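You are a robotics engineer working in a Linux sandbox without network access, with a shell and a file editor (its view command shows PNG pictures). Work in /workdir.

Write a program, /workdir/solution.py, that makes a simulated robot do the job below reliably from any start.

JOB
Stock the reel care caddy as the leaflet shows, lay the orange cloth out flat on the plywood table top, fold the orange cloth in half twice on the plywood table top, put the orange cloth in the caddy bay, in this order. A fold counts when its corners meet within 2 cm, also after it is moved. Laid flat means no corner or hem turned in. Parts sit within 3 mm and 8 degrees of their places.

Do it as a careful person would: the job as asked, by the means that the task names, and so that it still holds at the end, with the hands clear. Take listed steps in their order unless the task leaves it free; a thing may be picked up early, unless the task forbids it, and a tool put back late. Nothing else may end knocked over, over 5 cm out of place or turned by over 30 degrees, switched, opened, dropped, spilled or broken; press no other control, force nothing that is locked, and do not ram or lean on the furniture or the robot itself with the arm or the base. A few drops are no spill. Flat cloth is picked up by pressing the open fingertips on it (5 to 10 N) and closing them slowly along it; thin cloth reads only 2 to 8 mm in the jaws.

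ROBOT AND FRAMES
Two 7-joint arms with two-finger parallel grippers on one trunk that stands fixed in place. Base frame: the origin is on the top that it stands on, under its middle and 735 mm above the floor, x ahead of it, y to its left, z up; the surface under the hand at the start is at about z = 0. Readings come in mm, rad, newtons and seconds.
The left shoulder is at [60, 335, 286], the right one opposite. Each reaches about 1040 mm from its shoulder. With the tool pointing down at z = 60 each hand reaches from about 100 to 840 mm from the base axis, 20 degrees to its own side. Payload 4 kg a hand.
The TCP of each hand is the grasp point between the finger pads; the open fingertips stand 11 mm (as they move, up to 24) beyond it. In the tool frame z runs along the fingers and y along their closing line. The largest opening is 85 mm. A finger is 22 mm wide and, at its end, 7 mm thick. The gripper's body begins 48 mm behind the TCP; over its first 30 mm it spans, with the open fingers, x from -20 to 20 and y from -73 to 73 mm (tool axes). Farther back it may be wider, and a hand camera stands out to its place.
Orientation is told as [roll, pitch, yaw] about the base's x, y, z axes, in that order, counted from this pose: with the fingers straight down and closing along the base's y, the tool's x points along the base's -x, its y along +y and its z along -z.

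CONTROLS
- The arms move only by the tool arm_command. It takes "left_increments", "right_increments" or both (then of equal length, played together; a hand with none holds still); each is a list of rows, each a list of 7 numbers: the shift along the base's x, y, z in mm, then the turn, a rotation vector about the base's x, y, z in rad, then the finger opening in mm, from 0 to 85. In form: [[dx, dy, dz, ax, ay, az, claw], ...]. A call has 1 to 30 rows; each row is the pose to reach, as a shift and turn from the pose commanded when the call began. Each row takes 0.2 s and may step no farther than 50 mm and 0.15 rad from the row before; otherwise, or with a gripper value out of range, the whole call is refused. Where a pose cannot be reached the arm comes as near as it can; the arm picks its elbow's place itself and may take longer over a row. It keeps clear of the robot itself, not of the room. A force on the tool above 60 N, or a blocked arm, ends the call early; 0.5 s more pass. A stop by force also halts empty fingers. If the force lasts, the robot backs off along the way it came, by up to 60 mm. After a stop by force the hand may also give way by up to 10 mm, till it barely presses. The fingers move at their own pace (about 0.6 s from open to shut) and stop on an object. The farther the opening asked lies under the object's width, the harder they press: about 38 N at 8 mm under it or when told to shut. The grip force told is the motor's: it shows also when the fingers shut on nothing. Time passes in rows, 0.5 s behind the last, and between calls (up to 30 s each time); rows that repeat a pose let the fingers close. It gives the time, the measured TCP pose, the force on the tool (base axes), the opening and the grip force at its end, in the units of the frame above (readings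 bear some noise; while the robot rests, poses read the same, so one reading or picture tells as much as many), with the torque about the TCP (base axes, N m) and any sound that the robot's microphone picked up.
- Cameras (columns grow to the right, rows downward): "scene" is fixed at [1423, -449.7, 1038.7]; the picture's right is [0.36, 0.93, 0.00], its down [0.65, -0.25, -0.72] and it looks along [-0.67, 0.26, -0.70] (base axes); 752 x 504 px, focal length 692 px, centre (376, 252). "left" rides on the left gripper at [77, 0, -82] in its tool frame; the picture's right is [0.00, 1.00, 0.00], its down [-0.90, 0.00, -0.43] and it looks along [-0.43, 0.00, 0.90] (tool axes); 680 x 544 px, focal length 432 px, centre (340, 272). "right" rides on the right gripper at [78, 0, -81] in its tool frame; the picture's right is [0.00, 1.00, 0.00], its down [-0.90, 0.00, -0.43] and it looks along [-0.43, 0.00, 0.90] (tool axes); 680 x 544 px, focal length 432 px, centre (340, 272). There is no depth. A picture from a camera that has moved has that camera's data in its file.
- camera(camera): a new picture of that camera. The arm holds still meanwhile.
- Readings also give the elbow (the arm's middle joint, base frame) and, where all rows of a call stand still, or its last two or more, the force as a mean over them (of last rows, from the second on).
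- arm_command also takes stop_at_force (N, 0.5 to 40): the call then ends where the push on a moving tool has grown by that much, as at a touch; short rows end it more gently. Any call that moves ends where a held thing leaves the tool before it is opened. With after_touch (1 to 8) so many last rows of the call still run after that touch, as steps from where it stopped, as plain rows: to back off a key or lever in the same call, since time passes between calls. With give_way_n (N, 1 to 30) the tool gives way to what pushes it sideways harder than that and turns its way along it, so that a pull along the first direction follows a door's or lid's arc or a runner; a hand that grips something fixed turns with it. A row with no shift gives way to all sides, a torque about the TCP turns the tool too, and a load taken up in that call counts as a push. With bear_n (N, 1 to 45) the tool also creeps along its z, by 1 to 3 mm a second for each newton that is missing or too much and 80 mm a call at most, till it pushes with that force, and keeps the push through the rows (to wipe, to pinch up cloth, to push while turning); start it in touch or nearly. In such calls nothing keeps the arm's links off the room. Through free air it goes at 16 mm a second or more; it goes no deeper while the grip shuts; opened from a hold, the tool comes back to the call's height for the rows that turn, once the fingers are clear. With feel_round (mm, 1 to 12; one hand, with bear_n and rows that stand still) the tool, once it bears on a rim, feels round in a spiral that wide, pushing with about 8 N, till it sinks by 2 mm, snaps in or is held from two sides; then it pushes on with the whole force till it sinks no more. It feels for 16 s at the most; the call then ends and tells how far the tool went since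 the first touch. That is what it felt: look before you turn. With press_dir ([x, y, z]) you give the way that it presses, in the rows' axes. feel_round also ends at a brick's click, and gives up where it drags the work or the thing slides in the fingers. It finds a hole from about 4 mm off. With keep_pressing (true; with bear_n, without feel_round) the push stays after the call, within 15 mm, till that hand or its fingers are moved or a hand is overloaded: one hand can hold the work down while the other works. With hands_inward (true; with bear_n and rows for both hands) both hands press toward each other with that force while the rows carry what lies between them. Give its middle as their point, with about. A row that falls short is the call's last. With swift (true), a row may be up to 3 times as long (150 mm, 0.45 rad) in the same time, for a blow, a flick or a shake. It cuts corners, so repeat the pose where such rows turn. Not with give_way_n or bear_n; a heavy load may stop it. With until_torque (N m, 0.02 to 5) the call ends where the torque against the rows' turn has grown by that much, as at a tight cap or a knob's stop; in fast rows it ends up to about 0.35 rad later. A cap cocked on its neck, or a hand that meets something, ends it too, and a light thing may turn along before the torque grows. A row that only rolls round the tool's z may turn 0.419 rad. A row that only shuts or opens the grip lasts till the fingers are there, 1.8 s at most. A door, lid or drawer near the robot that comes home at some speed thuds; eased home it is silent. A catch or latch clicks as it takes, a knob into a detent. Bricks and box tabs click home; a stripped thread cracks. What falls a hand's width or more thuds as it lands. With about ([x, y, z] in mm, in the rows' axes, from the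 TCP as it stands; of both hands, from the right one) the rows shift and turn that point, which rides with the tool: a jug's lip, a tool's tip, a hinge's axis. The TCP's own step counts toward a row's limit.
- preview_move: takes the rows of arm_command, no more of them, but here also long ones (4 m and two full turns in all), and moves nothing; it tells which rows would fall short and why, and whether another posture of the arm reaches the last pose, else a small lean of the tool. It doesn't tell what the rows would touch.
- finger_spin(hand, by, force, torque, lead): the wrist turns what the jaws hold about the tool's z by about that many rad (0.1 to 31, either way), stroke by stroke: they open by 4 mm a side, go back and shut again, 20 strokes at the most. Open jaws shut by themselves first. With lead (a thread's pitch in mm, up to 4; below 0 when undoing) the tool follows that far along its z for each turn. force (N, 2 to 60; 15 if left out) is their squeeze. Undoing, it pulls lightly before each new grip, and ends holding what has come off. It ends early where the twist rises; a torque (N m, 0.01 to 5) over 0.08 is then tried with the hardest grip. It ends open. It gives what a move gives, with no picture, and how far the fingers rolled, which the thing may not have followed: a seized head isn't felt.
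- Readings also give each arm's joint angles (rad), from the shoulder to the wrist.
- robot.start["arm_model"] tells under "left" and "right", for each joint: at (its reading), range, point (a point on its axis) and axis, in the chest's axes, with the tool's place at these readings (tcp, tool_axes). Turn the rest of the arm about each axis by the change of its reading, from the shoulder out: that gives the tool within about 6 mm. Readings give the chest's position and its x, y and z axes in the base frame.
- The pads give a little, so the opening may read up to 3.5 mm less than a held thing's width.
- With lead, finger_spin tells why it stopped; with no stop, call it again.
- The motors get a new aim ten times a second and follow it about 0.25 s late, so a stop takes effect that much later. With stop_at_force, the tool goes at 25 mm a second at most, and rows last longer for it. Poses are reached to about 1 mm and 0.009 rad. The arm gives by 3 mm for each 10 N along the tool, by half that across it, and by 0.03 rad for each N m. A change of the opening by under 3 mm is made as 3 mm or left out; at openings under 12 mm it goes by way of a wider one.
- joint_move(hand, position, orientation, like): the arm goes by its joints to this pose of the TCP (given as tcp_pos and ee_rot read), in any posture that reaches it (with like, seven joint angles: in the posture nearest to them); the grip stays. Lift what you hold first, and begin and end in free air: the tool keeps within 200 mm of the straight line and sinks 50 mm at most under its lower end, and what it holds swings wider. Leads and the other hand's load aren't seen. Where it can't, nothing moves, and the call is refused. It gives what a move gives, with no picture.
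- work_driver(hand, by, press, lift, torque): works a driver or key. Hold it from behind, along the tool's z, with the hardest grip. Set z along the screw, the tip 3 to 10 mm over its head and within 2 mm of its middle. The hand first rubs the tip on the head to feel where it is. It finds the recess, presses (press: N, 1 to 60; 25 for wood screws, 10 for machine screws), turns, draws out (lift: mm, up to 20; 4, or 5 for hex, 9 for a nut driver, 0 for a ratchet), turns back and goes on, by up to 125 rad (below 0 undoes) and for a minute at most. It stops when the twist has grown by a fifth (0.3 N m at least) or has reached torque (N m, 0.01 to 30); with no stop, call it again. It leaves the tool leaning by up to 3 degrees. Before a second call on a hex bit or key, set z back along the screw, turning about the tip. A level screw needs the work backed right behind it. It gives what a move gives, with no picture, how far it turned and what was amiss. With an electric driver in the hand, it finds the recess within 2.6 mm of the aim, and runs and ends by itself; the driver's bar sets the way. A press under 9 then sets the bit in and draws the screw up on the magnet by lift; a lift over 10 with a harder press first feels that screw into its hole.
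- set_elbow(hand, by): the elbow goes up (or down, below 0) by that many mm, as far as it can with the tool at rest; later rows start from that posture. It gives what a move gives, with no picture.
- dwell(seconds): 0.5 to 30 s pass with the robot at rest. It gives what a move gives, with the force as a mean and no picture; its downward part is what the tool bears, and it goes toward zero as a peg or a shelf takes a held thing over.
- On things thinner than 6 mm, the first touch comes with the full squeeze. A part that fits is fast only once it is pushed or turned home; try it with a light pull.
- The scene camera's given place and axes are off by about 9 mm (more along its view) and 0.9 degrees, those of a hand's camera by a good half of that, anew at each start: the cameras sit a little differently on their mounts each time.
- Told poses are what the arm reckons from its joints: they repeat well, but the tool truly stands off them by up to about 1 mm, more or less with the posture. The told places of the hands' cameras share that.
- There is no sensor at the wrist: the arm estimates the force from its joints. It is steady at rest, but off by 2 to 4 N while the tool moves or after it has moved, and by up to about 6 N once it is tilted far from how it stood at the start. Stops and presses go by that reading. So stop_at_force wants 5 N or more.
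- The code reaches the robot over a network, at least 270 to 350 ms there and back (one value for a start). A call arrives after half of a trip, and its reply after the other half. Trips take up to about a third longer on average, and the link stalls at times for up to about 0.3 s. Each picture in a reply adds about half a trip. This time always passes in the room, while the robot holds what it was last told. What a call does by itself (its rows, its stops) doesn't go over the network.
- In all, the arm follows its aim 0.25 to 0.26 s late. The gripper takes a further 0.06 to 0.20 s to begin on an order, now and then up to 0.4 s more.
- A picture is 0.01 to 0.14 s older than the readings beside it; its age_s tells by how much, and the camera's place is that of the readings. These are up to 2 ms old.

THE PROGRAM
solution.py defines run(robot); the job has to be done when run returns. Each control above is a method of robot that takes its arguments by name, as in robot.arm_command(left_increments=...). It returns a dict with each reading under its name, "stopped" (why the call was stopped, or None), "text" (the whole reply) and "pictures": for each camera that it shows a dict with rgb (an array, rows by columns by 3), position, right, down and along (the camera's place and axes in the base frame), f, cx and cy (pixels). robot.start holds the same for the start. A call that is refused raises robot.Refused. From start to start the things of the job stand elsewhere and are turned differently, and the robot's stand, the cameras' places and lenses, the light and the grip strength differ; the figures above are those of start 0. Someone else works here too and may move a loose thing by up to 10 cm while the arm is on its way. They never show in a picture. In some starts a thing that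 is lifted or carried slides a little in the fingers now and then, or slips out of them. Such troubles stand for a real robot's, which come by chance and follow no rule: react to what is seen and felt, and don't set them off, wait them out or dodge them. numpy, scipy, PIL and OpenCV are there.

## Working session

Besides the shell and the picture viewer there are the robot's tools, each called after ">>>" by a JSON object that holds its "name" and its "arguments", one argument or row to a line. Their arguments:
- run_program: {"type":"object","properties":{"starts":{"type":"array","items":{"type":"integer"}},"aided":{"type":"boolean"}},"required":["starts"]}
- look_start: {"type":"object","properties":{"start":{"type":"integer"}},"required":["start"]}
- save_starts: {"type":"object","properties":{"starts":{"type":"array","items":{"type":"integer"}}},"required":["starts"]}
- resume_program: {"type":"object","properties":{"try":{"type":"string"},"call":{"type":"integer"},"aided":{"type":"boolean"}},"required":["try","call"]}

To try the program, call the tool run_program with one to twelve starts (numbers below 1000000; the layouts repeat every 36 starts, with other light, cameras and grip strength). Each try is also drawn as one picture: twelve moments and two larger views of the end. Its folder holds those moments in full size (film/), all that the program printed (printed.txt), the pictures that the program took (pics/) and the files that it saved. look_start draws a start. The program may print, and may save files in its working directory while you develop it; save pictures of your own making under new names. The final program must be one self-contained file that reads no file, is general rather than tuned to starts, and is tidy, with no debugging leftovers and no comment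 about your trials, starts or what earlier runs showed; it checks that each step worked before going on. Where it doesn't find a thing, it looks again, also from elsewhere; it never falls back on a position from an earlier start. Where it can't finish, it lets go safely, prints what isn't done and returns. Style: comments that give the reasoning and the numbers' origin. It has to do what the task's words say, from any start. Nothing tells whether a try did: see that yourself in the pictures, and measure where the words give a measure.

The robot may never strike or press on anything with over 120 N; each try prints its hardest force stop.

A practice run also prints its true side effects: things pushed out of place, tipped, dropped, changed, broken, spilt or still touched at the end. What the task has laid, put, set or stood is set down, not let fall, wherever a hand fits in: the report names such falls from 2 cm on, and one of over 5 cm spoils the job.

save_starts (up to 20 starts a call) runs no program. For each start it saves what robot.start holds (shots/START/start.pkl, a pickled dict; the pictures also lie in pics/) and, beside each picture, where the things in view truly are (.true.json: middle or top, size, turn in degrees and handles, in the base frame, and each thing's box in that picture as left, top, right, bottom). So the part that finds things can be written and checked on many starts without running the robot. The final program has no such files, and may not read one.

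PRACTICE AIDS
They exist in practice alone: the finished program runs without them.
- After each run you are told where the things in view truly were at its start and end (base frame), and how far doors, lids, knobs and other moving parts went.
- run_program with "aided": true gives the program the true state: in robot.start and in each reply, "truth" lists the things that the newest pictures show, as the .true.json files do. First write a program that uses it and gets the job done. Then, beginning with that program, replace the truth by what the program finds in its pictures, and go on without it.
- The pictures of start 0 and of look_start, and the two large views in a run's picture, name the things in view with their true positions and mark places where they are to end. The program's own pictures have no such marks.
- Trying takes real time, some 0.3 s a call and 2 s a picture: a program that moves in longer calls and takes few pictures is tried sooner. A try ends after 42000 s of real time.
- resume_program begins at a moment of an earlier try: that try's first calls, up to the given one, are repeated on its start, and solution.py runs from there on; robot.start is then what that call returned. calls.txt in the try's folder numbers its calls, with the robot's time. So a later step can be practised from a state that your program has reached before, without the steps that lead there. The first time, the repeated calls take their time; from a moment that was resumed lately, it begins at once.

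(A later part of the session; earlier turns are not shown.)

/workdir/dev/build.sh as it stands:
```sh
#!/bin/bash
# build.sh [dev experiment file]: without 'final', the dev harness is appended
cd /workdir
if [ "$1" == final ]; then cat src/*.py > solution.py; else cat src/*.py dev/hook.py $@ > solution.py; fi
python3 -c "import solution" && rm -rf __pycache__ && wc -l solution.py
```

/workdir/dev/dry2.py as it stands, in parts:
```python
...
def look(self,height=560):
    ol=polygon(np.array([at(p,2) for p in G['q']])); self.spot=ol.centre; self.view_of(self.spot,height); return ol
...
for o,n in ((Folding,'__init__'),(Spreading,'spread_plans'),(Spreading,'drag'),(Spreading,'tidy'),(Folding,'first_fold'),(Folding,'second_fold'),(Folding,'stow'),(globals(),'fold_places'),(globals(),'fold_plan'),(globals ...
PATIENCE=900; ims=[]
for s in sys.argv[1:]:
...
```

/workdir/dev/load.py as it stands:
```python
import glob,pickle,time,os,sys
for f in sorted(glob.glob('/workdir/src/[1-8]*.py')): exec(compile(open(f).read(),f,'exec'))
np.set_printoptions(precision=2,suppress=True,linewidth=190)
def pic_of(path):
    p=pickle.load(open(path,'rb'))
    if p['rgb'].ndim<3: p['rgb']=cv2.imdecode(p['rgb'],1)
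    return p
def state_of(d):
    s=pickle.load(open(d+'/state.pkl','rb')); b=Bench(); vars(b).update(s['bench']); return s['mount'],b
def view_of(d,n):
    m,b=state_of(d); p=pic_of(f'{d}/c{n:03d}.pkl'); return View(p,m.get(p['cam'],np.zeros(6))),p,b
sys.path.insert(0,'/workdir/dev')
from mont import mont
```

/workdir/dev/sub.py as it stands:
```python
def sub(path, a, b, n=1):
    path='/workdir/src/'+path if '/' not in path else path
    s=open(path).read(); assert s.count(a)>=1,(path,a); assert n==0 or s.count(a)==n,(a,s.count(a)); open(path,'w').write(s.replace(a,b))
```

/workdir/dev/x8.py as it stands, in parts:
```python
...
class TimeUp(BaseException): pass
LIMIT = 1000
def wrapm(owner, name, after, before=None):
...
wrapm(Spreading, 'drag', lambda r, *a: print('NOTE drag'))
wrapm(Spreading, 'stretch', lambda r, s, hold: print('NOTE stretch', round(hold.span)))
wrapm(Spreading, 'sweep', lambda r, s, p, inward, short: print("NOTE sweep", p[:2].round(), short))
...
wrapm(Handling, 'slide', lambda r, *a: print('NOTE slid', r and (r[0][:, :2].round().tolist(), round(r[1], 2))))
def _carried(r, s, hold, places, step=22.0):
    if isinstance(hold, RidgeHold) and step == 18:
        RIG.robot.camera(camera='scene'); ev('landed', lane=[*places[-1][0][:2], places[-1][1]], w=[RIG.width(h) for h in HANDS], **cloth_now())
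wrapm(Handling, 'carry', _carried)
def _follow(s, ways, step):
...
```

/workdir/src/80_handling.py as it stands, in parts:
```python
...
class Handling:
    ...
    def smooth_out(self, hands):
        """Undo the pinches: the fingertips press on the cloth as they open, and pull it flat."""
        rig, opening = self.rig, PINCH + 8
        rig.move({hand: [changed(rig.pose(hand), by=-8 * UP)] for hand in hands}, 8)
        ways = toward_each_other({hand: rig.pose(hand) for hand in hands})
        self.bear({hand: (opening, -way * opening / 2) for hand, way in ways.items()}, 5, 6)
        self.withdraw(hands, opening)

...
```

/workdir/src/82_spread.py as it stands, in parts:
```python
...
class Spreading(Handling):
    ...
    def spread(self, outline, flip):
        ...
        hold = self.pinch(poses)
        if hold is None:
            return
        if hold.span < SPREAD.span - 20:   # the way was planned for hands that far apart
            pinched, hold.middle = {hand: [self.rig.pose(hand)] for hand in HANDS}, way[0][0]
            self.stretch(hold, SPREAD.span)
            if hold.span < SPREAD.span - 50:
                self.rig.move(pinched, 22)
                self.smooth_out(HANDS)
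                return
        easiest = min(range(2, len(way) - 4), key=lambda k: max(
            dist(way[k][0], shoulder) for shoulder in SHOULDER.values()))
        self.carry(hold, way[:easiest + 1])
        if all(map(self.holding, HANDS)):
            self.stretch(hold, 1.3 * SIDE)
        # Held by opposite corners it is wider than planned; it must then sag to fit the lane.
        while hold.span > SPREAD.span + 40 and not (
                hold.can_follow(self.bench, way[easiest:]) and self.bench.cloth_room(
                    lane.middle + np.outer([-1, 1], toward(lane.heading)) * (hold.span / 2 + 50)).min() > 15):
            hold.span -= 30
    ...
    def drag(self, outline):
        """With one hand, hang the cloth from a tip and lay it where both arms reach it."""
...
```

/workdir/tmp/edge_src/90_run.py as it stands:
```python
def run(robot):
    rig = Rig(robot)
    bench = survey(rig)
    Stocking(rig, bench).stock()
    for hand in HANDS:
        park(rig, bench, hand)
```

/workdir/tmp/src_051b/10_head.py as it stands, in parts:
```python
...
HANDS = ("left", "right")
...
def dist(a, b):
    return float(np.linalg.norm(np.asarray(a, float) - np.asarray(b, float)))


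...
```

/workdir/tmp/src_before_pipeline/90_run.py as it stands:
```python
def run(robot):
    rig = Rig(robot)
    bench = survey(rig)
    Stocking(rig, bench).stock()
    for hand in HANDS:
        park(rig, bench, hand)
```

```bash
cd /workdir; sed -i 's/^PATIENCE=900; ims=\[\]/Rig.raise_elbow=lambda *a:None\nPATIENCE=900; ims=[]/' dev/dry2.py; (for s in 6 15 0 2; do SEED=$s N=2 V=1 python3 dev/dry2.py $s 2>&1 | cut -c1-200 | grep -v '^  pinch\|^  clamp'; done > tmp/d1.txt &
for s in 31 24 1 33; do SEED=$s N=2 V=1 python3 dev/dry2.py $s 2>&1 | cut -c1-200 | grep -v '^  pinch\|^  clamp'; done > tmp/d2.txt; wait); cat tmp/d1.txt tmp/d2.txt
```

```text
== 6 [445.13  -2.75  -0.  ]
  edge_places cpu 0.3 sim 0 
  __init__ cpu 0.9 sim 0 
  tidy cpu 0.0 sim 0 
  spread_plans cpu 0.5 sim 0 
!! cannot take right [ 744.8  -139.85   30.     -0.91    0.      0.      0.  ] bear pinch
!! cannot take right [ 744.8  -139.85   30.     -0.91    0.      0.      0.  ] bear pinch
!! cannot take right [ 744.8  -139.85   30.     -0.91    0.      0.      0.  ] bear pinch
!! cannot take right [ 744.8  -139.85   42.     -0.91    0.      0.      0.  ] pinch pinch
!! cannot take right [ 744.8  -139.85   42.     -0.91    0.      0.      0.  ] spread flatten
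!! cannot take right [ 744.8  -139.85   34.     -0.91    0.      0.      0.  ] smooth_out spread
!! cannot take right [ 744.8  -139.85   34.     -0.91    0.      0.      0.  ] bear smooth_out
!! cannot take right [ 744.8  -139.85   34.     -0.91    0.      0.      0.  ] bear smooth_out
!! cannot take right [ 744.8  -139.85   34.     -0.91    0.      0.      0.  ] bear smooth_out
!! cannot take right [ 744.8  -139.85   34.     -0.91    0.      0.      0.  ] bear smooth_out
!! cannot take right [ 744.8  -139.85   34.     -0.91    0.      0.      0.  ] bear smooth_out
!! cannot take right [ 744.8  -139.85   34.     -0.91    0.      0.      0.  ] bear smooth_out
!! cannot take right [ 744.8  -139.85   34.     -0.91    0.      0.      0.  ] bear smooth_out
  tidy cpu 0.0 sim 0 
  spread_plans cpu 0.4 sim 0 
!! cannot take right [ 744.8  -139.85   30.     -0.91    0.      0.      0.  ] bear pinch
!! cannot take right [ 744.8  -139.85   30.     -0.91    0.      0.      0.  ] bear pinch
!! cannot take right [ 744.8  -139.85   30.     -0.91    0.      0.      0.  ] bear pinch
!! cannot take right [ 744.8  -139.85   42.     -0.91    0.      0.      0.  ] pinch pinch
!! cannot take right [ 744.8  -139.85   42.     -0.91    0.      0.      0.  ] spread flatten
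!! cannot take right [ 744.8  -139.85   34.     -0.91    0.      0.      0.  ] smooth_out spread
!! cannot take right [ 744.8  -139.85   34.     -0.91    0.      0.      0.  ] bear smooth_out
!! cannot take right [ 744.8  -139.85   34.     -0.91    0.      0.      0.  ] bear smooth_out
!! cannot take right [ 744.8  -139.85   34.     -0.91    0.      0.      0.  ] bear smooth_out
!! cannot take right [ 744.8  -139.85   34.     -0.91    0.      0.      0.  ] bear smooth_out
!! cannot take right [ 744.8  -139.85   34.     -0.91    0.      0.      0.  ] bear smooth_out
!! cannot take right [ 744.8  -139.85   34.     -0.91    0.      0.      0.  ] bear smooth_out
!! cannot take right [ 744.8  -139.85   34.     -0.91    0.      0.      0.  ] bear smooth_out
  tidy cpu 0.0 sim 0 
  spread_plans cpu 0.4 sim 0 
!! cannot take right [ 744.8  -139.85   30.     -0.91    0.      0.      0.  ] bear pinch
!! cannot take right [ 744.8  -139.85   30.     -0.91    0.      0.      0.  ] bear pinch
!! cannot take right [ 744.8  -139.85   30.     -0.91    0.      0.      0.  ] bear pinch
!! cannot take right [ 744.8  -139.85   42.     -0.91    0.      0.      0.  ] pinch pinch
!! cannot take right [ 744.8  -139.85   42.     -0.91    0.      0.      0.  ] spread flatten
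!! cannot take right [ 744.8  -139.85   34.     -0.91    0.      0.      0.  ] smooth_out spread
!! cannot take right [ 744.8  -139.85   34.     -0.91    0.      0.      0.  ] bear smooth_out
!! cannot take right [ 744.8  -139.85   34.     -0.91    0.      0.      0.  ] bear smooth_out
!! cannot take right [ 744.8  -139.85   34.     -0.91    0.      0.      0.  ] bear smooth_out
!! cannot take right [ 744.8  -139.85   34.     -0.91    0.      0.      0.  ] bear smooth_out
!! cannot take right [ 744.8  -139.85   34.     -0.91    0.      0.      0.  ] bear smooth_out
!! cannot take right [ 744.8  -139.85   34.     -0.91    0.      0.      0.  ] bear smooth_out
!! cannot take right [ 744.8  -139.85   34.     -0.91    0.      0.      0.  ] bear smooth_out
  tidy cpu 0.0 sim 0 
  spread_plans cpu 0.4 sim 0 
!! cannot take right [ 744.8  -139.85   30.     -0.91    0.      0.      0.  ] bear pinch
!! cannot take right [ 744.8  -139.85   30.     -0.91    0.      0.      0.  ] bear pinch
!! cannot take right [ 744.8  -139.85   30.     -0.91    0.      0.      0.  ] bear pinch
!! cannot take right [ 744.8  -139.85   42.     -0.91    0.      0.      0.  ] pinch pinch
!! cannot take right [ 744.8  -139.85   42.     -0.91    0.      0.      0.  ] spread flatten
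!! cannot take right [ 744.8  -139.85   34.     -0.91    0.      0.      0.  ] smooth_out spread
!! cannot take right [ 744.8  -139.85   34.     -0.91    0.      0.      0.  ] bear smooth_out
!! cannot take right [ 744.8  -139.85   34.     -0.91    0.      0.      0.  ] bear smooth_out
!! cannot take right [ 744.8  -139.85   34.     -0.91    0.      0.      0.  ] bear smooth_out
!! cannot take right [ 744.8  -139.85   34.     -0.91    0.      0.      0.  ] bear smooth_out
!! cannot take right [ 744.8  -139.85   34.     -0.91    0.      0.      0.  ] bear smooth_out
!! cannot take right [ 744.8  -139.85   34.     -0.91    0.      0.      0.  ] bear smooth_out
!! cannot take right [ 744.8  -139.85   34.     -0.91    0.      0.      0.  ] bear smooth_out
  tidy cpu 0.0 sim 0 
  spread_plans cpu 0.4 sim 0 
!! cannot take right [ 744.8  -139.85   30.     -0.91    0.      0.      0.  ] bear pinch
!! cannot take right [ 744.8  -139.85   30.     -0.91    0.      0.      0.  ] bear pinch
!! cannot take right [ 744.8  -139.85   30.     -0.91    0.      0.      0.  ] bear pinch
!! cannot take right [ 744.8  -139.85   42.     -0.91    0.      0.      0.  ] pinch pinch
!! cannot take right [ 744.8  -139.85   42.     -0.91    0.      0.      0.  ] spread flatten
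!! cannot take right [ 744.8  -139.85   34.     -0.91    0.      0.      0.  ] smooth_out spread
!! cannot take right [ 744.8  -139.85   34.     -0.91    0.      0.      0.  ] bear smooth_out
!! cannot take right [ 744.8  -139.85   34.     -0.91    0.      0.      0.  ] bear smooth_out
!! cannot take right [ 744.8  -139.85   34.     -0.91    0.      0.      0.  ] bear smooth_out
!! cannot take right [ 744.8  -139.85   34.     -0.91    0.      0.      0.  ] bear smooth_out
!! cannot take right [ 744.8  -139.85   34.     -0.91    0.      0.      0.  ] bear smooth_out
!! cannot take right [ 744.8  -139.85   34.     -0.91    0.      0.      0.  ] bear smooth_out
!! cannot take right [ 744.8  -139.85   34.     -0.91    0.      0.      0.  ] bear smooth_out
  tidy cpu 0.0 sim 0 
  spread_plans cpu 0.3 sim 0 
!! cannot take right [ 744.8  -139.85   30.     -0.91    0.      0.      0.  ] bear pinch
!! cannot take right [ 744.8  -139.85   30.     -0.91    0.      0.      0.  ] bear pinch
!! cannot take right [ 744.8  -139.85   30.     -0.91    0.      0.      0.  ] bear pinch
!! cannot take right [ 744.8  -139.85   42.     -0.91    0.      0.      0.  ] pinch pinch
!! cannot take right [ 744.8  -139.85   42.     -0.91   -0.     -0.      0.  ] spread flatten
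!! cannot take right [ 744.8  -139.85   34.     -0.91    0.      0.      0.  ] smooth_out spread
!! cannot take right [ 744.8  -139.85   34.     -0.91   -0.     -0.      0.  ] bear smooth_out
!! cannot take right [ 744.8  -139.85   34.     -0.91   -0.     -0.      0.  ] bear smooth_out
!! cannot take right [ 744.8  -139.85   34.     -0.91   -0.     -0.      0.  ] bear smooth_out
!! cannot take right [ 744.8  -139.85   34.     -0.91   -0.     -0.      0.  ] bear smooth_out
!! cannot take right [ 744.8  -139.85   34.     -0.91   -0.     -0.      0.  ] bear smooth_out
!! cannot take right [ 744.8  -139.85   34.     -0.91   -0.     -0.      0.  ] bear smooth_out
!! cannot take right [ 744.8  -139.85   34.     -0.91   -0.     -0.      0.  ] bear smooth_out
  tidy cpu 0.0 sim 0 
  spread_plans cpu 0.5 sim 0 
!! cannot take right [ 744.8  -139.85   30.     -0.91    0.      0.      0.  ] bear pinch
!! cannot take right [ 744.8  -139.85   30.     -0.91    0.      0.      0.  ] bear pinch
!! cannot take right [ 744.8  -139.85   30.     -0.91    0.      0.      0.  ] bear pinch
!! cannot take right [ 744.8  -139.85   42.     -0.91    0.      0.      0.  ] pinch pinch
!! cannot take right [ 744.8  -139.85   42.     -0.91   -0.     -0.      0.  ] spread flatten
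!! cannot take right [ 744.8  -139.85   34.     -0.91    0.      0.      0.  ] smooth_out spread
!! cannot take right [ 744.8  -139.85   34.     -0.91   -0.     -0.      0.  ] bear smooth_out
!! cannot take right [ 744.8  -139.85   34.     -0.91   -0.     -0.      0.  ] bear smooth_out
!! cannot take right [ 744.8  -139.85   34.     -0.91   -0.     -0.      0.  ] bear smooth_out
!! cannot take right [ 744.8  -139.85   34.     -0.91   -0.     -0.      0.  ] bear smooth_out
!! cannot take right [ 744.8  -139.85   34.     -0.91   -0.     -0.      0.  ] bear smooth_out
!! cannot take right [ 744.8  -139.85   34.     -0.91   -0.     -0.      0.  ] bear smooth_out
!! cannot take right [ 744.8  -139.85   34.     -0.91   -0.     -0.      0.  ] bear smooth_out
  tidy cpu 0.0 sim 0 
  spread_plans cpu 0.3 sim 0 
!! cannot take right [ 744.8  -139.85   30.     -0.91    0.      0.      0.  ] bear pinch
!! cannot take right [ 744.8  -139.85   30.     -0.91    0.      0.      0.  ] bear pinch
!! cannot take right [ 744.8  -139.85   30.     -0.91    0.      0.      0.  ] bear pinch
!! cannot take right [ 744.8  -139.85   42.     -0.91    0.      0.      0.  ] pinch pinch
!! cannot take right [ 744.8  -139.85   42.     -0.91   -0.     -0.      0.  ] spread flatten
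!! cannot take right [ 744.8  -139.85   34.     -0.91    0.      0.      0.  ] smooth_out spread
!! cannot take right [ 744.8  -139.85   34.     -0.91   -0.     -0.      0.  ] bear smooth_out
!! cannot take right [ 744.8  -139.85   34.     -0.91   -0.     -0.      0.  ] bear smooth_out
!! cannot take right [ 744.8  -139.85   34.     -0.91   -0.     -0.      0.  ] bear smooth_out
!! cannot take right [ 744.8  -139.85   34.     -0.91   -0.     -0.      0.  ] bear smooth_out
!! cannot take right [ 744.8  -139.85   34.     -0.91   -0.     -0.      0.  ] bear smooth_out
!! cannot take right [ 744.8  -139.85   34.     -0.91   -0.     -0.      0.  ] bear smooth_out
!! cannot take right [ 744.8  -139.85   34.     -0.91   -0.     -0.      0.  ] bear smooth_out
  tidy cpu 0.0 sim 0 
  spread_plans cpu 0.4 sim 0 
!! cannot take right [ 744.8  -139.85   30.     -0.91    0.      0.      0.  ] bear pinch
!! cannot take right [ 744.8  -139.85   30.     -0.91    0.      0.      0.  ] bear pinch
!! cannot take right [ 744.8  -139.85   30.     -0.91    0.      0.      0.  ] bear pinch
!! cannot take right [ 744.8  -139.85   42.     -0.91    0.      0.      0.  ] pinch pinch
!! cannot take right [ 744.8  -139.85   42.     -0.91    0.      0.      0.  ] spread flatten
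!! cannot take right [ 744.8  -139.85   34.     -0.91    0.      0.      0.  ] smooth_out spread
!! cannot take right [ 744.8  -139.85   34.     -0.91    0.      0.      0.  ] bear smooth_out
!! cannot take right [ 744.8  -139.85   34.     -0.91    0.      0.      0.  ] bear smooth_out
!! cannot take right [ 744.8  -139.85   34.     -0.91    0.      0.      0.  ] bear smooth_out
!! cannot take right [ 744.8  -139.85   34.     -0.91    0.      0.      0.  ] bear smooth_out
!! cannot take right [ 744.8  -139.85   34.     -0.91    0.      0.      0.  ] bear smooth_out
!! cannot take right [ 744.8  -139.85   34.     -0.91    0.      0.      0.  ] bear smooth_out
!! cannot take right [ 744.8  -139.85   34.     -0.91    0.      0.      0.  ] bear smooth_out
  tidy cpu 0.0 sim 0 
  spread_plans cpu 0.3 sim 0 
!! cannot take right [ 744.8  -139.85   30.     -0.91    0.      0.      0.  ] bear pinch
!! cannot take right [ 744.8  -139.85   30.     -0.91    0.      0.      0.  ] bear pinch
!! cannot take right [ 744.8  -139.85   30.     -0.91    0.      0.      0.  ] bear pinch
!! cannot take right [ 744.8  -139.85   42.     -0.91    0.      0.      0.  ] pinch pinch
!! cannot take right [ 744.8  -139.85   42.     -0.91    0.      0.      0.  ] spread flatten
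!! cannot take right [ 744.8  -139.85   34.     -0.91    0.      0.      0.  ] smooth_out spread
!! cannot take right [ 744.8  -139.85   34.     -0.91    0.      0.      0.  ] bear smooth_out
!! cannot take right [ 744.8  -139.85   34.     -0.91    0.      0.      0.  ] bear smooth_out
!! cannot take right [ 744.8  -139.85   34.     -0.91    0.      0.      0.  ] bear smooth_out
!! cannot take right [ 744.8  -139.85   34.     -0.91    0.      0.      0.  ] bear smooth_out
!! cannot take right [ 744.8  -139.85   34.     -0.91    0.      0.      0.  ] bear smooth_out
!! cannot take right [ 744.8  -139.85   34.     -0.91    0.      0.      0.  ] bear smooth_out
!! cannot take right [ 744.8  -139.85   34.     -0.91    0.      0.      0.  ] bear smooth_out
  tidy cpu 0.0 sim 0 
  spread_plans cpu 0.4 sim 0 
!! cannot take right [ 744.8  -139.85   30.     -0.91    0.      0.      0.  ] bear pinch
!! cannot take right [ 744.8  -139.85   30.     -0.91    0.      0.      0.  ] bear pinch
!! cannot take right [ 744.8  -139.85   30.     -0.91    0.      0.      0.  ] bear pinch
!! cannot take right [ 744.8  -139.85   42.     -0.91    0.      0.      0.  ] pinch pinch
!! cannot take right [ 744.8  -139.85   42.     -0.91   -0.     -0.      0.  ] spread flatten
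!! cannot take right [ 744.8  -139.85   34.     -0.91    0.      0.      0.  ] smooth_out spread
!! cannot take right [ 744.8  -139.85   34.     -0.91   -0.     -0.      0.  ] bear smooth_out
!! cannot take right [ 744.8  -139.85   34.     -0.91   -0.     -0.      0.  ] bear smooth_out
!! cannot take right [ 744.8  -139.85   34.     -0.91   -0.     -0.      0.  ] bear smooth_out
!! cannot take right [ 744.8  -139.85   34.     -0.91   -0.     -0.      0.  ] bear smooth_out
!! cannot take right [ 744.8  -139.85   34.     -0.91   -0.     -0.      0.  ] bear smooth_out
!! cannot take right [ 744.8  -139.85   34.     -0.91   -0.     -0.      0.  ] bear smooth_out
!! cannot take right [ 744.8  -139.85   34.     -0.91   -0.     -0.      0.  ] bear smooth_out
  tidy cpu 0.0 sim 0 
  spread_plans cpu 0.4 sim 0 
!! cannot take right [ 744.8  -139.85   30.     -0.91    0.      0.      0.  ] bear pinch
!! cannot take right [ 744.8  -139.85   30.     -0.91    0.      0.      0.  ] bear pinch
!! cannot take right [ 744.8  -139.85   30.     -0.91    0.      0.      0.  ] bear pinch
!! cannot take right [ 744.8  -139.85   42.     -0.91    0.      0.      0.  ] pinch pinch
!! cannot take right [ 744.8  -139.85   42.     -0.91   -0.     -0.      0.  ] spread flatten
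!! cannot take right [ 744.8  -139.85   34.     -0.91    0.      0.      0.  ] smooth_out spread
!! cannot take right [ 744.8  -139.85   34.     -0.91   -0.     -0.      0.  ] bear smooth_out
!! cannot take right [ 744.8  -139.85   34.     -0.91   -0.     -0.      0.  ] bear smooth_out
!! cannot take right [ 744.8  -139.85   34.     -0.91   -0.     -0.      0.  ] bear smooth_out
!! cannot take right [ 744.8  -139.85   34.     -0.91   -0.     -0.      0.  ] bear smooth_out
< truncated lines 181-858 >
...3 -263.46    0.  ] turn -0.52
  second_fold cpu 0.5 sim 47 
  edge_places cpu 1.2 sim 0 
  slide right 22 lean 0.00
  slid to [ 604.39 -340.82    0.  ] turn -1.56
  stow cpu 1.8 sim 61 
steps left [] clock 317 calls 104
== 31 [ 276.51 -209.03   -0.79]
  edge_places cpu 0.5 sim 0 
  __init__ cpu 1.0 sim 0 
  tidy cpu 0.0 sim 0 
  spread_plans cpu 0.8 sim 0 
  laid Lane(middle=array([ 450., -530.,    0.]), heading=np.float64(-0.7853981633974483), trail=array([ 0.71,  0.71, -0.  ])) False leans [array([ 0.16, -0.42]), array([0., 0.])]
  tidy cpu 0.3 sim 14 
  spread_plans cpu 7.6 sim 0 
  laid Lane(middle=array([ 650., -330.,    0.]), heading=np.float64(-0.7853981633974483), trail=array([-0.71, -0.71,  0.  ])) True leans [array([ 0.1 , -0.11]), array([0., 0.])]
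  tidy cpu 0.0 sim 0 
  spread_plans cpu 0.2 sim 0 
!! cannot take left [ 384.42 -432.59   31.97   -1.94   -0.22   -0.57    8.  ] bear pinch
!! cannot take left [ 387.78 -433.88   31.97   -1.94   -0.22   -0.57    0.  ] bear pinch
!! cannot take left [ 387.78 -433.88   31.97   -1.94   -0.22   -0.57    0.  ] bear pinch
!! cannot take left [ 387.78 -433.88   31.97   -1.94   -0.22   -0.57    0.  ] bear pinch
!! cannot take left [ 387.78 -433.88   43.97   -1.94   -0.22   -0.57    0.  ] pinch pinch
  laid Lane(middle=array([ 450., -530.,    0.]), heading=np.float64(-0.7853981633974483), trail=array([ 0.71,  0.71, -0.  ])) False leans [array([ 0.14, -0.37]), array([0., 0.])]
  tidy cpu 0.0 sim 0 
  fold_plan cpu 1.0 sim 0 
  fold lane Lane(middle=array([ 490., -490.,    0.]), heading=np.float64(-0.2617993877991494), trail=array([-0.26, -0.97,  0.  ]))
  first_fold cpu 1.2 sim 49 
  slide right 16 lean 0.00
  slid to [ 361.08 -661.92    0.  ] turn 1.06
  second_fold cpu 0.4 sim 45 
  edge_places cpu 3.1 sim 0 
  slide right 21 lean 0.00
  slid to [ 164.84 -575.33    0.  ] turn -1.52
  stow cpu 3.7 sim 59 
steps left [] clock 327 calls 107
== 24 [394.69  -3.15   0.  ]
  edge_places cpu 0.3 sim 0 
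  __init__ cpu 0.8 sim 0 
  tidy cpu 0.0 sim 0 
  spread_plans cpu 1.0 sim 0 
!! cannot take right [ 642.27 -133.82   32.27   -0.22   -0.36    0.08   16.  ] bear pinch
!! cannot take right [ 643.14 -129.92   32.35   -0.22   -0.36    0.08    8.  ] bear pinch
!! cannot take right [ 644.01 -126.02   32.35   -0.22   -0.36    0.08    0.  ] bear pinch
!! cannot take right [ 644.01 -126.02   32.35   -0.22   -0.36    0.08    0.  ] bear pinch
!! cannot take right [ 644.01 -126.02   32.35   -0.22   -0.36    0.08    0.  ] bear pinch
!! cannot take right [ 644.01 -126.02   44.35   -0.22   -0.36    0.08    0.  ] pinch pinch
!! cannot take right [ 644.01 -126.02   44.35   -0.22   -0.36    0.08    0.  ] spread flatten
!! cannot take right [ 644.01 -126.02   36.35   -0.22   -0.36    0.08    0.  ] smooth_out spread
!! cannot take right [ 644.01 -126.02   36.35   -0.22   -0.36    0.08    0.  ] bear smooth_out
!! cannot take right [ 644.01 -126.02   36.35   -0.22   -0.36    0.08    0.  ] bear smooth_out
!! cannot take right [ 644.01 -126.02   36.35   -0.22   -0.36    0.08    0.  ] bear smooth_out
!! cannot take right [ 644.01 -126.02   36.35   -0.22   -0.36    0.08    0.  ] bear smooth_out
!! cannot take right [ 644.01 -126.02   36.35   -0.22   -0.36    0.08    0.  ] bear smooth_out
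!! cannot take right [ 644.01 -126.02   36.35   -0.22   -0.36    0.08    0.  ] bear smooth_out
!! cannot take right [ 644.01 -126.02   36.35   -0.22   -0.36    0.08    0.  ] bear smooth_out
!! cannot take right [ 643.14 -129.92   36.35   -0.22   -0.36    0.08    8.  ] bear smooth_out
!! cannot take right [ 642.28 -133.82   36.27   -0.22   -0.36    0.08   16.  ] bear smooth_out
  tidy cpu 0.0 sim 0 
  spread_plans cpu 0.8 sim 0 
!! cannot take right [ 642.27 -133.82   32.27   -0.22   -0.36    0.08   16.  ] bear pinch
!! cannot take right [ 643.14 -129.92   32.35   -0.22   -0.36    0.08    8.  ] bear pinch
!! cannot take right [ 644.01 -126.02   32.35   -0.22   -0.36    0.08    0.  ] bear pinch
!! cannot take right [ 644.01 -126.02   32.35   -0.22   -0.36    0.08    0.  ] bear pinch
!! cannot take right [ 644.01 -126.02   32.35   -0.22   -0.36    0.08    0.  ] bear pinch
!! cannot take right [ 644.01 -126.02   44.35   -0.22   -0.36    0.08    0.  ] pinch pinch
!! cannot take right [ 644.01 -126.02   44.35   -0.22   -0.36    0.08    0.  ] spread flatten
!! cannot take right [ 644.01 -126.02   36.35   -0.22   -0.36    0.08    0.  ] smooth_out spread
!! cannot take right [ 644.01 -126.02   36.35   -0.22   -0.36    0.08    0.  ] bear smooth_out
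!! cannot take right [ 644.01 -126.02   36.35   -0.22   -0.36    0.08    0.  ] bear smooth_out
!! cannot take right [ 644.01 -126.02   36.35   -0.22   -0.36    0.08    0.  ] bear smooth_out
!! cannot take right [ 644.01 -126.02   36.35   -0.22   -0.36    0.08    0.  ] bear smooth_out
!! cannot take right [ 644.01 -126.02   36.35   -0.22   -0.36    0.08    0.  ] bear smooth_out
!! cannot take right [ 644.01 -126.02   36.35   -0.22   -0.36    0.08    0.  ] bear smooth_out
!! cannot take right [ 644.01 -126.02   36.35   -0.22   -0.36    0.08    0.  ] bear smooth_out
!! cannot take right [ 643.14 -129.92   36.35   -0.22   -0.36    0.08    8.  ] bear smooth_out
!! cannot take right [ 642.28 -133.82   36.27   -0.22   -0.36    0.08   16.  ] bear smooth_out
  tidy cpu 0.0 sim 0 
  spread_plans cpu 0.8 sim 0 
!! cannot take right [ 642.27 -133.82   32.27   -0.22   -0.36    0.08   16.  ] bear pinch
!! cannot take right [ 643.14 -129.92   32.35   -0.22   -0.36    0.08    8.  ] bear pinch
!! cannot take right [ 644.01 -126.02   32.35   -0.22   -0.36    0.08    0.  ] bear pinch
!! cannot take right [ 644.01 -126.02   32.35   -0.22   -0.36    0.08    0.  ] bear pinch
!! cannot take right [ 644.01 -126.02   32.35   -0.22   -0.36    0.08    0.  ] bear pinch
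!! cannot take right [ 644.01 -126.02   44.35   -0.22   -0.36    0.08    0.  ] pinch pinch
!! cannot take right [ 644.01 -126.02   44.35   -0.22   -0.36    0.08    0.  ] spread flatten
!! cannot take right [ 644.01 -126.02   36.35   -0.22   -0.36    0.08    0.  ] smooth_out spread
!! cannot take right [ 644.01 -126.02   36.35   -0.22   -0.36    0.08    0.  ] bear smooth_out
!! cannot take right [ 644.01 -126.02   36.35   -0.22   -0.36    0.08    0.  ] bear smooth_out
!! cannot take right [ 644.01 -126.02   36.35   -0.22   -0.36    0.08    0.  ] bear smooth_out
!! cannot take right [ 644.01 -126.02   36.35   -0.22   -0.36    0.08    0.  ] bear smooth_out
!! cannot take right [ 644.01 -126.02   36.35   -0.22   -0.36    0.08    0.  ] bear smooth_out
!! cannot take right [ 644.01 -126.02   36.35   -0.22   -0.36    0.08    0.  ] bear smooth_out
!! cannot take right [ 644.01 -126.02   36.35   -0.22   -0.36    0.08    0.  ] bear smooth_out
!! cannot take right [ 643.14 -129.92   36.35   -0.22   -0.36    0.08    8.  ] bear smooth_out
!! cannot take right [ 642.28 -133.82   36.27   -0.22   -0.36    0.08   16.  ] bear smooth_out
  tidy cpu 0.0 sim 0 
  spread_plans cpu 0.8 sim 0 
!! cannot take right [ 642.27 -133.82   32.27   -0.22   -0.36    0.08   16.  ] bear pinch
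!! cannot take right [ 643.14 -129.92   32.35   -0.22   -0.36    0.08    8.  ] bear pinch
!! cannot take right [ 644.01 -126.02   32.35   -0.22   -0.36    0.08    0.  ] bear pinch
!! cannot take right [ 644.01 -126.02   32.35   -0.22   -0.36    0.08    0.  ] bear pinch
!! cannot take right [ 644.01 -126.02   32.35   -0.22   -0.36    0.08    0.  ] bear pinch
!! cannot take right [ 644.01 -126.02   44.35   -0.22   -0.36    0.08    0.  ] pinch pinch
!! cannot take right [ 644.01 -126.02   44.35   -0.22   -0.36    0.08    0.  ] spread flatten
!! cannot take right [ 644.01 -126.02   36.35   -0.22   -0.36    0.08    0.  ] smooth_out spread
!! cannot take right [ 644.01 -126.02   36.35   -0.22   -0.36    0.08    0.  ] bear smooth_out
!! cannot take right [ 644.01 -126.02   36.35   -0.22   -0.36    0.08    0.  ] bear smooth_out
!! cannot take right [ 644.01 -126.02   36.35   -0.22   -0.36    0.08    0.  ] bear smooth_out
!! cannot take right [ 644.01 -126.02   36.35   -0.22   -0.36    0.08    0.  ] bear smooth_out
!! cannot take right [ 644.01 -126.02   36.35   -0.22   -0.36    0.08    0.  ] bear smooth_out
!! cannot take right [ 644.01 -126.02   36.35   -0.22   -0.36    0.08    0.  ] bear smooth_out
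!! cannot take right [ 644.01 -126.02   36.35   -0.22   -0.36    0.08    0.  ] bear smooth_out
!! cannot take right [ 643.14 -129.92   36.35   -0.22   -0.36    0.08    8.  ] bear smooth_out
!! cannot take right [ 642.28 -133.82   36.27   -0.22   -0.36    0.08   16.  ] bear smooth_out
  tidy cpu 0.0 sim 0 
  spread_plans cpu 0.8 sim 0 
!! cannot take right [ 855.97 -212.78   47.52    0.96    0.28    0.4    40.  ] touch_down pinch
!! cannot take left [ 659.48 -164.97   31.6    -1.79   -0.13   -0.6    24.  ] bear pinch
!! cannot take left [ 663.38 -165.83   31.9    -1.79   -0.13   -0.6    16.  ] bear pinch
!! cannot take left [ 667.29 -166.7    31.97   -1.79   -0.13   -0.6     8.  ] bear pinch
!! cannot take left [ 671.19 -167.57   31.97   -1.79   -0.13   -0.6     0.  ] bear pinch
!! cannot take left [ 671.19 -167.57   31.97   -1.79   -0.13   -0.6     0.  ] bear pinch
!! cannot take left [ 671.19 -167.57   31.97   -1.79   -0.13   -0.6     0.  ] bear pinch
!! cannot take left [ 671.19 -167.57   43.97   -1.79   -0.13   -0.6     0.  ] pinch pinch
  laid Lane(middle=array([ 710., -270.,    0.]), heading=np.float64(-0.2617993877991494), trail=array([ 0.26,  0.97, -0.  ])) False leans [array([ 0.01, -0.12]), array([0.47, 0.08])]
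  tidy cpu 0.3 sim 14 
  spread_plans cpu 6.9 sim 0 
  laid Lane(middle=array([910., -50.,   0.]), heading=np.float64(-1.5707963267948966), trail=array([-1., -0.,  0.])) True leans [array([ 0.58, -0.17]), array([0.54, 0.09])]
  tidy cpu 0.0 sim 0 
  spread_plans cpu 0.2 sim 0 
  laid Lane(middle=array([610., -50.,   0.]), heading=np.float64(-1.5707963267948966), trail=array([ 1.,  0., -0.])) False leans [array([0., 0.]), array([0., 0.])]
  tidy cpu 0.0 sim 0 
  fold_plan cpu 1.2 sim 0 
!! cannot take left [755.3   92.39  46.93  -1.51   0.01  -0.24  40.  ] touch_down pinch
  fold lane Lane(middle=array([ 690., -170.,    0.]), heading=np.float64(-1.3089969389957472), trail=array([ 0.97,  0.26, -0.  ]))
  first_fold cpu 1.4 sim 46 
  slide right 11 lean 0.04
!! cannot take right [ 775.68 -229.74   41.14    6.04    0.04   -0.01   70.  ] touch_down slide
  slid to [ 694.78 -263.54    0.  ] turn -0.28
  second_fold cpu 0.4 sim 41 
  edge_places cpu 0.7 sim 0 
  slide right 22 lean 0.00
  slid to [ 614.81 -341.07    0.  ] turn -1.58
  slide right 4 lean 0.00
  slid to [ 594.81 -341.08    0.  ] turn 0.02
  stow cpu 1.4 sim 75 
steps left [] clock 434 calls 155
== 1 [ 313.51 -102.84   -0.79]
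  edge_places cpu 0.3 sim 0 
  __init__ cpu 0.8 sim 0 
  tidy cpu 0.0 sim 0 
  spread_plans cpu 0.8 sim 0 
!! cannot take left [ 436.18 -334.83   31.93   -0.05    0.37   -0.02   24.  ] bear pinch
!! cannot take left [ 435.99 -338.57   32.27   -0.05    0.37   -0.02   16.  ] bear pinch
!! cannot take left [ 435.8  -342.31   32.35   -0.05    0.37   -0.02    8.  ] bear pinch
!! cannot take left [ 435.61 -346.05   32.35   -0.05    0.37   -0.02    0.  ] bear pinch
!! cannot take left [ 435.61 -346.05   32.35   -0.05    0.37   -0.02    0.  ] bear pinch
!! cannot take left [ 435.61 -346.05   32.35   -0.05    0.37   -0.02    0.  ] bear pinch
!! cannot take left [ 435.61 -346.05   44.35   -0.05    0.37   -0.02    0.  ] pinch pinch
  laid Lane(middle=array([ 370., -510.,    0.]), heading=np.float64(-1.0471975511965976), trail=array([ 0.87,  0.5 , -0.  ])) False leans [array([ 0.08, -0.24]), array([0., 0.])]
  tidy cpu 0.3 sim 14 
  spread_plans cpu 6.0 sim 0 
  laid Lane(middle=array([ 650., -270.,    0.]), heading=np.float64(-0.7853981633974483), trail=array([-0.71, -0.71,  0.  ])) True leans [array([0., 0.]), array([0., 0.])]
  tidy cpu 0.0 sim 0 
  spread_plans cpu 0.2 sim 0 
!! cannot take left [ 383.2  -378.59   31.93   -1.99   -0.15   -0.33   24.  ] bear pinch
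!! cannot take left [ 386.53 -380.09   32.27   -1.99   -0.15   -0.33   16.  ] bear pinch
!! cannot take left [ 389.86 -381.59   32.35   -1.99   -0.15   -0.33    8.  ] bear pinch
!! cannot take left [ 393.19 -383.08   32.35   -1.99   -0.15   -0.33    0.  ] bear pinch
!! cannot take left [ 393.19 -383.08   32.35   -1.99   -0.15   -0.33    0.  ] bear pinch
!! cannot take left [ 393.19 -383.08   32.35   -1.99   -0.15   -0.33    0.  ] bear pinch
!! cannot take left [ 393.19 -383.08   44.35   -1.99   -0.15   -0.33    0.  ] pinch pinch
  laid Lane(middle=array([ 430., -490.,    0.]), heading=np.float64(-0.7853981633974483), trail=array([ 0.71,  0.71, -0.  ])) False leans [array([-0.02, -0.15]), array([0.06, 0.06])]
  tidy cpu 0.0 sim 0 
  fold_plan cpu 0.5 sim 0 
  fold lane Lane(middle=array([ 510., -390.,    0.]), heading=np.float64(-0.2617993877991494), trail=array([-0.26, -0.97,  0.  ]))
  first_fold cpu 0.7 sim 47 
  slide right 16 lean 0.00
  slid to [ 426.43 -583.99    0.  ] turn 1.06
  second_fold cpu 0.4 sim 44 
  edge_places cpu 0.5 sim 0 
  slide right 22 lean 0.00
  slid to [ 371.65 -638.81    0.  ] turn -1.59
  stow cpu 1.0 sim 60 
steps left [] clock 322 calls 107
== 33 [ 277.58 -209.1    -0.78]
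  edge_places cpu 0.4 sim 0 
  __init__ cpu 0.9 sim 0 
  tidy cpu 0.0 sim 0 
  spread_plans cpu 0.8 sim 0 
  laid Lane(middle=array([ 430., -550.,    0.]), heading=np.float64(-0.7853981633974483), trail=array([ 0.71,  0.71, -0.  ])) False leans [array([ 0.13, -0.38]), array([0., 0.])]
  tidy cpu 0.3 sim 14 
  spread_plans cpu 7.8 sim 0 
  laid Lane(middle=array([ 650., -330.,    0.]), heading=np.float64(-0.7853981633974483), trail=array([-0.71, -0.71,  0.  ])) True leans [array([ 0.1 , -0.11]), array([0., 0.])]
  tidy cpu 0.0 sim 0 
  spread_plans cpu 0.2 sim 0 
!! cannot take left [ 389.92 -422.73   31.97   -1.96   -0.23   -0.56    8.  ] bear pinch
!! cannot take left [ 393.23 -424.1    31.97   -1.96   -0.23   -0.56    0.  ] bear pinch
!! cannot take left [ 393.23 -424.1    31.97   -1.96   -0.23   -0.56    0.  ] bear pinch
!! cannot take left [ 393.23 -424.1    31.97   -1.96   -0.23   -0.56    0.  ] bear pinch
!! cannot take left [ 393.23 -424.1    43.97   -1.96   -0.23   -0.56    0.  ] pinch pinch
  laid Lane(middle=array([ 430., -550.,    0.]), heading=np.float64(-0.7853981633974483), trail=array([ 0.71,  0.71, -0.  ])) False leans [array([ 0.15, -0.43]), array([0., 0.])]
  tidy cpu 0.0 sim 0 
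  fold_plan cpu 1.0 sim 0 
!! cannot take left [ 424.7  -359.31   46.93   -0.88    0.16   -0.19   40.  ] touch_down pinch
  fold lane Lane(middle=array([ 490., -490.,    0.]), heading=np.float64(-0.2617993877991494), trail=array([-0.26, -0.97,  0.  ]))
  first_fold cpu 1.3 sim 48 
  slide right 15 lean 0.00
  slid to [ 362.59 -661.9     0.  ] turn 1.03
  second_fold cpu 0.4 sim 44 
  edge_places cpu 3.1 sim 0 
  slide right 22 lean 0.00
  slid to [ 166.27 -575.5     0.  ] turn -1.58
  stow cpu 3.7 sim 59 
steps left [] clock 339 calls 115
```

```bash
cd /workdir; cat dev/mock.py | head -60; grep -v '^!!' tmp/d1.txt | grep '==\|steps left\|TROUBLE\|Trace'; grep -v '^!!' tmp/d2.txt | grep '==\|steps left\|TROUBLE\|Trace'
```

```text
exec(open('/workdir/dev/load.py').read())
class Mock:
    class Refused(Exception): pass
    def __init__(s):
        s.st = {}; s.clock = 0; s.n = 0; s.p = {h: parking(h)[:3].copy() for h in HANDS}; s.R = {h: axes_of(parking(h)) for h in HANDS}; s.w = dict.fromkeys(HANDS, 85.0); s.start = s.rep(); s.worst = []
    def rep(s):
        r = dict(stopped=None, clock=s.clock)
        for h in HANDS:
            r[h + '_tcp_pos'] = s.p[h].copy(); r[h + '_ee_rot'] = Rot.from_matrix(s.R[h] @ DOWN_AXES).as_euler('xyz'); r[h + '_gripper_width'] = max(s.w[h], 3); r[h + '_force'] = np.array([0, -3 * (1 if h == 'left' else -1), 0.]); r[h + '_grip_force'] = 30
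        return r
    def arm_command(s, **k):
        s.n += 1; n = 0
        for h in HANDS:
            rows = k.get(h + '_increments')
            if rows:
                rows = np.array(rows); n = len(rows); assert n <= 30
                prev = np.zeros(7)
                for r in rows:
                    assert dist(r[:3], prev[:3]) <= 50, (r, prev); assert (Rot.from_rotvec(r[3:6]) * Rot.from_rotvec(prev[3:6]).inv()).magnitude() <= 0.15, (r, prev); assert 0 <= r[6] <= 85; prev = r
                if 'stop_at_force' in k and len(k) > 2: rows = rows[:max(1, n // 3)]
                s.p[h] = s.p[h] + rows[-1][:3]; s.R[h] = Rot.from_rotvec(rows[-1][3:6]).as_matrix() @ s.R[h]; s.w[h] = rows[-1][6]
        s.clock += 0.2 * n + 0.9; return s.rep()
    def dwell(s, seconds): s.clock += seconds + 0.4; return s.rep()
def polygon(q):
    cells = grid(np.mean(q, 0), (400, 400), 1.0, 2.0); m = np.zeros(cells.shape[:2], np.uint8); cv2.fillPoly(m, [np.round(np.array(q)[:, :2] - cells[0, 0, :2]).astype(np.int32)], 1); return Outline(cells, m > 0, True)
== 6 [445.13  -2.75  -0.  ]
TROUBLE the cloth doesn't come to lie flat
steps left ['laying the cloth flat', 'its first fold', 'its second fold', 'putting it in the bay'] clock 927 calls 363
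== 15 [ 313.28 -104.03   -0.79]
TROUBLE the cloth doesn't come to lie flat
steps left ['laying the cloth flat', 'its first fold', 'its second fold', 'putting it in the bay'] clock 919 calls 341
== 0 [445.07  -2.46   0.  ]
steps left [] clock 317 calls 103
== 2 [444.99  -2.54  -0.  ]
steps left [] clock 317 calls 104
== 31 [ 276.51 -209.03   -0.79]
steps left [] clock 327 calls 107
== 24 [394.69  -3.15   0.  ]
steps left [] clock 434 calls 155
== 1 [ 313.51 -102.84   -0.79]
steps left [] clock 322 calls 107
== 33 [ 277.58 -209.1    -0.78]
steps left [] clock 339 calls 115
```

```bash
cd /workdir; python3 - <<'E'
exec(open('dev/sub.py').read())
sub('82_spread.py','''                self.smooth_out(HANDS)
                return
        easiest''','''                self.smooth_out(HANDS)
                self.drag(self.look())
                return
        easiest''')
s=open('dev/mock.py').read()
s=s.replace("if 'stop_at_force' in k and len(k) > 2: rows","if 'stop_at_force' in k and len(k) > 2 and far: rows")
s=s.replace("        s.n += 1; n = 0\n","        s.n += 1; n = 0\n        far = len(k) > 2 and 'left_increments' in k and 'right_increments' in k and dist(*(s.p[h] + np.array(k[h + '_increments'][-1][:3]) for h in HANDS)) > 300\n")
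open('dev/mock.py','w').write(s)
s=open('dev/x8.py').read()
s=s.replace("lambda r, s, hold: print('NOTE stretch', round(hold.span))","lambda r, s, hold, *a: print('NOTE stretch', round(hold.span), a)")
s=s.replace("""def _carried(r, s, hold, places, step=22.0):
    if isinstance(hold, RidgeHold) and step == 18:""","""def _carried(r, s, hold, places):
    if isinstance(hold, RidgeHold):""").replace("wrapm(Handling, 'carry', _carried)","wrapm(Handling, 'lower', _carried)")
open('dev/x8.py','w').write(s)
E
(for s in 6 15 3 5; do SEED=$s N=2 python3 dev/dry2.py $s 2>&1 | cut -c1-160 ; done > tmp/d1.txt &
for s in 4 7 19 24; do SEED=1$s N=2 python3 dev/dry2.py $s 2>&1 | cut -c1-160 ; done > tmp/d2.txt; wait); cat tmp/d1.txt tmp/d2.txt | grep '==\|steps left\|TROUBLE\|Trace\|laid\|lane\|Error' | sed 's/np.float64//; s/array//g' | cut -c1-130 | head -60
```

```text
== 6 [445.13  -2.75  -0.  ]
  laid Lane(middle=([650., -70.,   0.]), heading=(-1.5707963267948966), trail=([ 1.,  0., -0.])) False leans [([0., 0.]), ([0., 0.
  laid Lane(middle=([970., -10.,   0.]), heading=(-1.3089969389957472), trail=([-0.97, -0.26,  0.  ])) True leans [([ 0.63, -0.15]
  laid Lane(middle=([650., -70.,   0.]), heading=(-1.5707963267948966), trail=([ 1.,  0., -0.])) False leans [([0., 0.]), ([0., 0.
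  fold lane Lane(middle=([ 790., -110.,    0.]), heading=(-1.5707963267948966), trail=([-1., -0.,  0.]))
steps left [] clock 310 calls 105
== 15 [ 313.28 -104.03   -0.79]
  laid Lane(middle=([ 630., -290.,    0.]), heading=(-0.7853981633974483), trail=([-0.71, -0.71,  0.  ])) False leans [([ 0.03, -0
  laid Lane(middle=([ 630., -290.,    0.]), heading=(-0.7853981633974483), trail=([-0.71, -0.71,  0.  ])) True leans [([0., 0.]), 
  laid Lane(middle=([ 430., -490.,    0.]), heading=(-0.7853981633974483), trail=([ 0.71,  0.71, -0.  ])) False leans [([-0.02, -0
  fold lane Lane(middle=([ 510., -390.,    0.]), heading=(-0.2617993877991494), trail=([-0.26, -0.97,  0.  ]))
steps left [] clock 336 calls 113
== 3 [444.57  -2.92  -0.  ]
  laid Lane(middle=([650., -50.,   0.]), heading=(-1.5707963267948966), trail=([ 1.,  0., -0.])) False leans [([0., 0.]), ([0., 0.
  laid Lane(middle=([930., -90.,   0.]), heading=(-1.5707963267948966), trail=([-1., -0.,  0.])) True leans [([ 0.66, -0.22]), ([0
  laid Lane(middle=([650., -50.,   0.]), heading=(-1.5707963267948966), trail=([ 1.,  0., -0.])) False leans [([0., 0.]), ([0., 0.
  fold lane Lane(middle=([ 770., -130.,    0.]), heading=(-1.0471975511965976), trail=([ 0.87,  0.5 , -0.  ]))
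steps left [] clock 329 calls 109
== 5 [394.27  -2.53   0.  ]
  laid Lane(middle=([610., -30.,   0.]), heading=(-1.5707963267948966), trail=([ 1.,  0., -0.])) False leans [([0., 0.]), ([0., 0.
  laid Lane(middle=([910., -30.,   0.]), heading=(-1.5707963267948966), trail=([-1., -0.,  0.])) True leans [([ 0.58, -0.15]), ([0
  laid Lane(middle=([610., -30.,   0.]), heading=(-1.5707963267948966), trail=([ 1.,  0., -0.])) False leans [([0., 0.]), ([0., 0.
  fold lane Lane(middle=([ 690., -170.,    0.]), heading=(-1.3089969389957472), trail=([ 0.97,  0.26, -0.  ]))
steps left [] clock 304 calls 102
== 4 [444.18  -1.7   -0.  ]
  laid Lane(middle=([650., -50.,   0.]), heading=(-1.5707963267948966), trail=([ 1.,  0., -0.])) False leans [([0., 0.]), ([0., 0.
  laid Lane(middle=([790.,  30.,   0.]), heading=(0.0), trail=([-0., -1., -0.])) True leans [([-0.  , -0.08]), ([0.74, 0.39])]
  laid Lane(middle=([ 770., -250.,    0.]), heading=(-0.2617993877991494), trail=([ 0.26,  0.97, -0.  ])) False leans [([ 0.29, -0
  fold lane Lane(middle=([ 770., -130.,    0.]), heading=(-1.0471975511965976), trail=([ 0.87,  0.5 , -0.  ]))
steps left [] clock 338 calls 113
== 7 [444.78  -1.59   0.  ]
  laid Lane(middle=([650., -50.,   0.]), heading=(-1.5707963267948966), trail=([ 1.,  0., -0.])) False leans [([0., 0.]), ([0., 0.
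  laid Lane(middle=([790.,  30.,   0.]), heading=(0.0), trail=([-0., -1., -0.])) True leans [([-0.  , -0.08]), ([0.74, 0.39])]
  laid Lane(middle=([ 770., -250.,    0.]), heading=(-0.2617993877991494), trail=([ 0.26,  0.97, -0.  ])) False leans [([ 0.29, -0
  fold lane Lane(middle=([ 770., -130.,    0.]), heading=(-1.0471975511965976), trail=([ 0.87,  0.5 , -0.  ]))
steps left [] clock 318 calls 104
Traceback (most recent call last):
FileNotFoundError: [Errno 2] No such file or directory: 'runs/009_start19/state.pkl'
== 24 [394.69  -3.15   0.  ]
  laid Lane(middle=([610., -50.,   0.]), heading=(-1.5707963267948966), trail=([ 1.,  0., -0.])) False leans [([0., 0.]), ([0., 0.
  laid Lane(middle=([910., -50.,   0.]), heading=(-1.5707963267948966), trail=([-1., -0.,  0.])) True leans [([ 0.58, -0.17]), ([0
  laid Lane(middle=([610., -50.,   0.]), heading=(-1.5707963267948966), trail=([ 1.,  0., -0.])) False leans [([0., 0.]), ([0., 0.
  fold lane Lane(middle=([ 690., -170.,    0.]), heading=(-1.3089969389957472), trail=([ 0.97,  0.26, -0.  ]))
steps left [] clock 311 calls 105
```

```bash
cd /workdir; sed -i 's/^LIMIT = 1000/LIMIT = 1150/' dev/x8.py; dev/build.sh dev/x8.py; rm -rf tmp/src_052; cp -r src tmp/src_052
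```

```text
2622 solution.py
```

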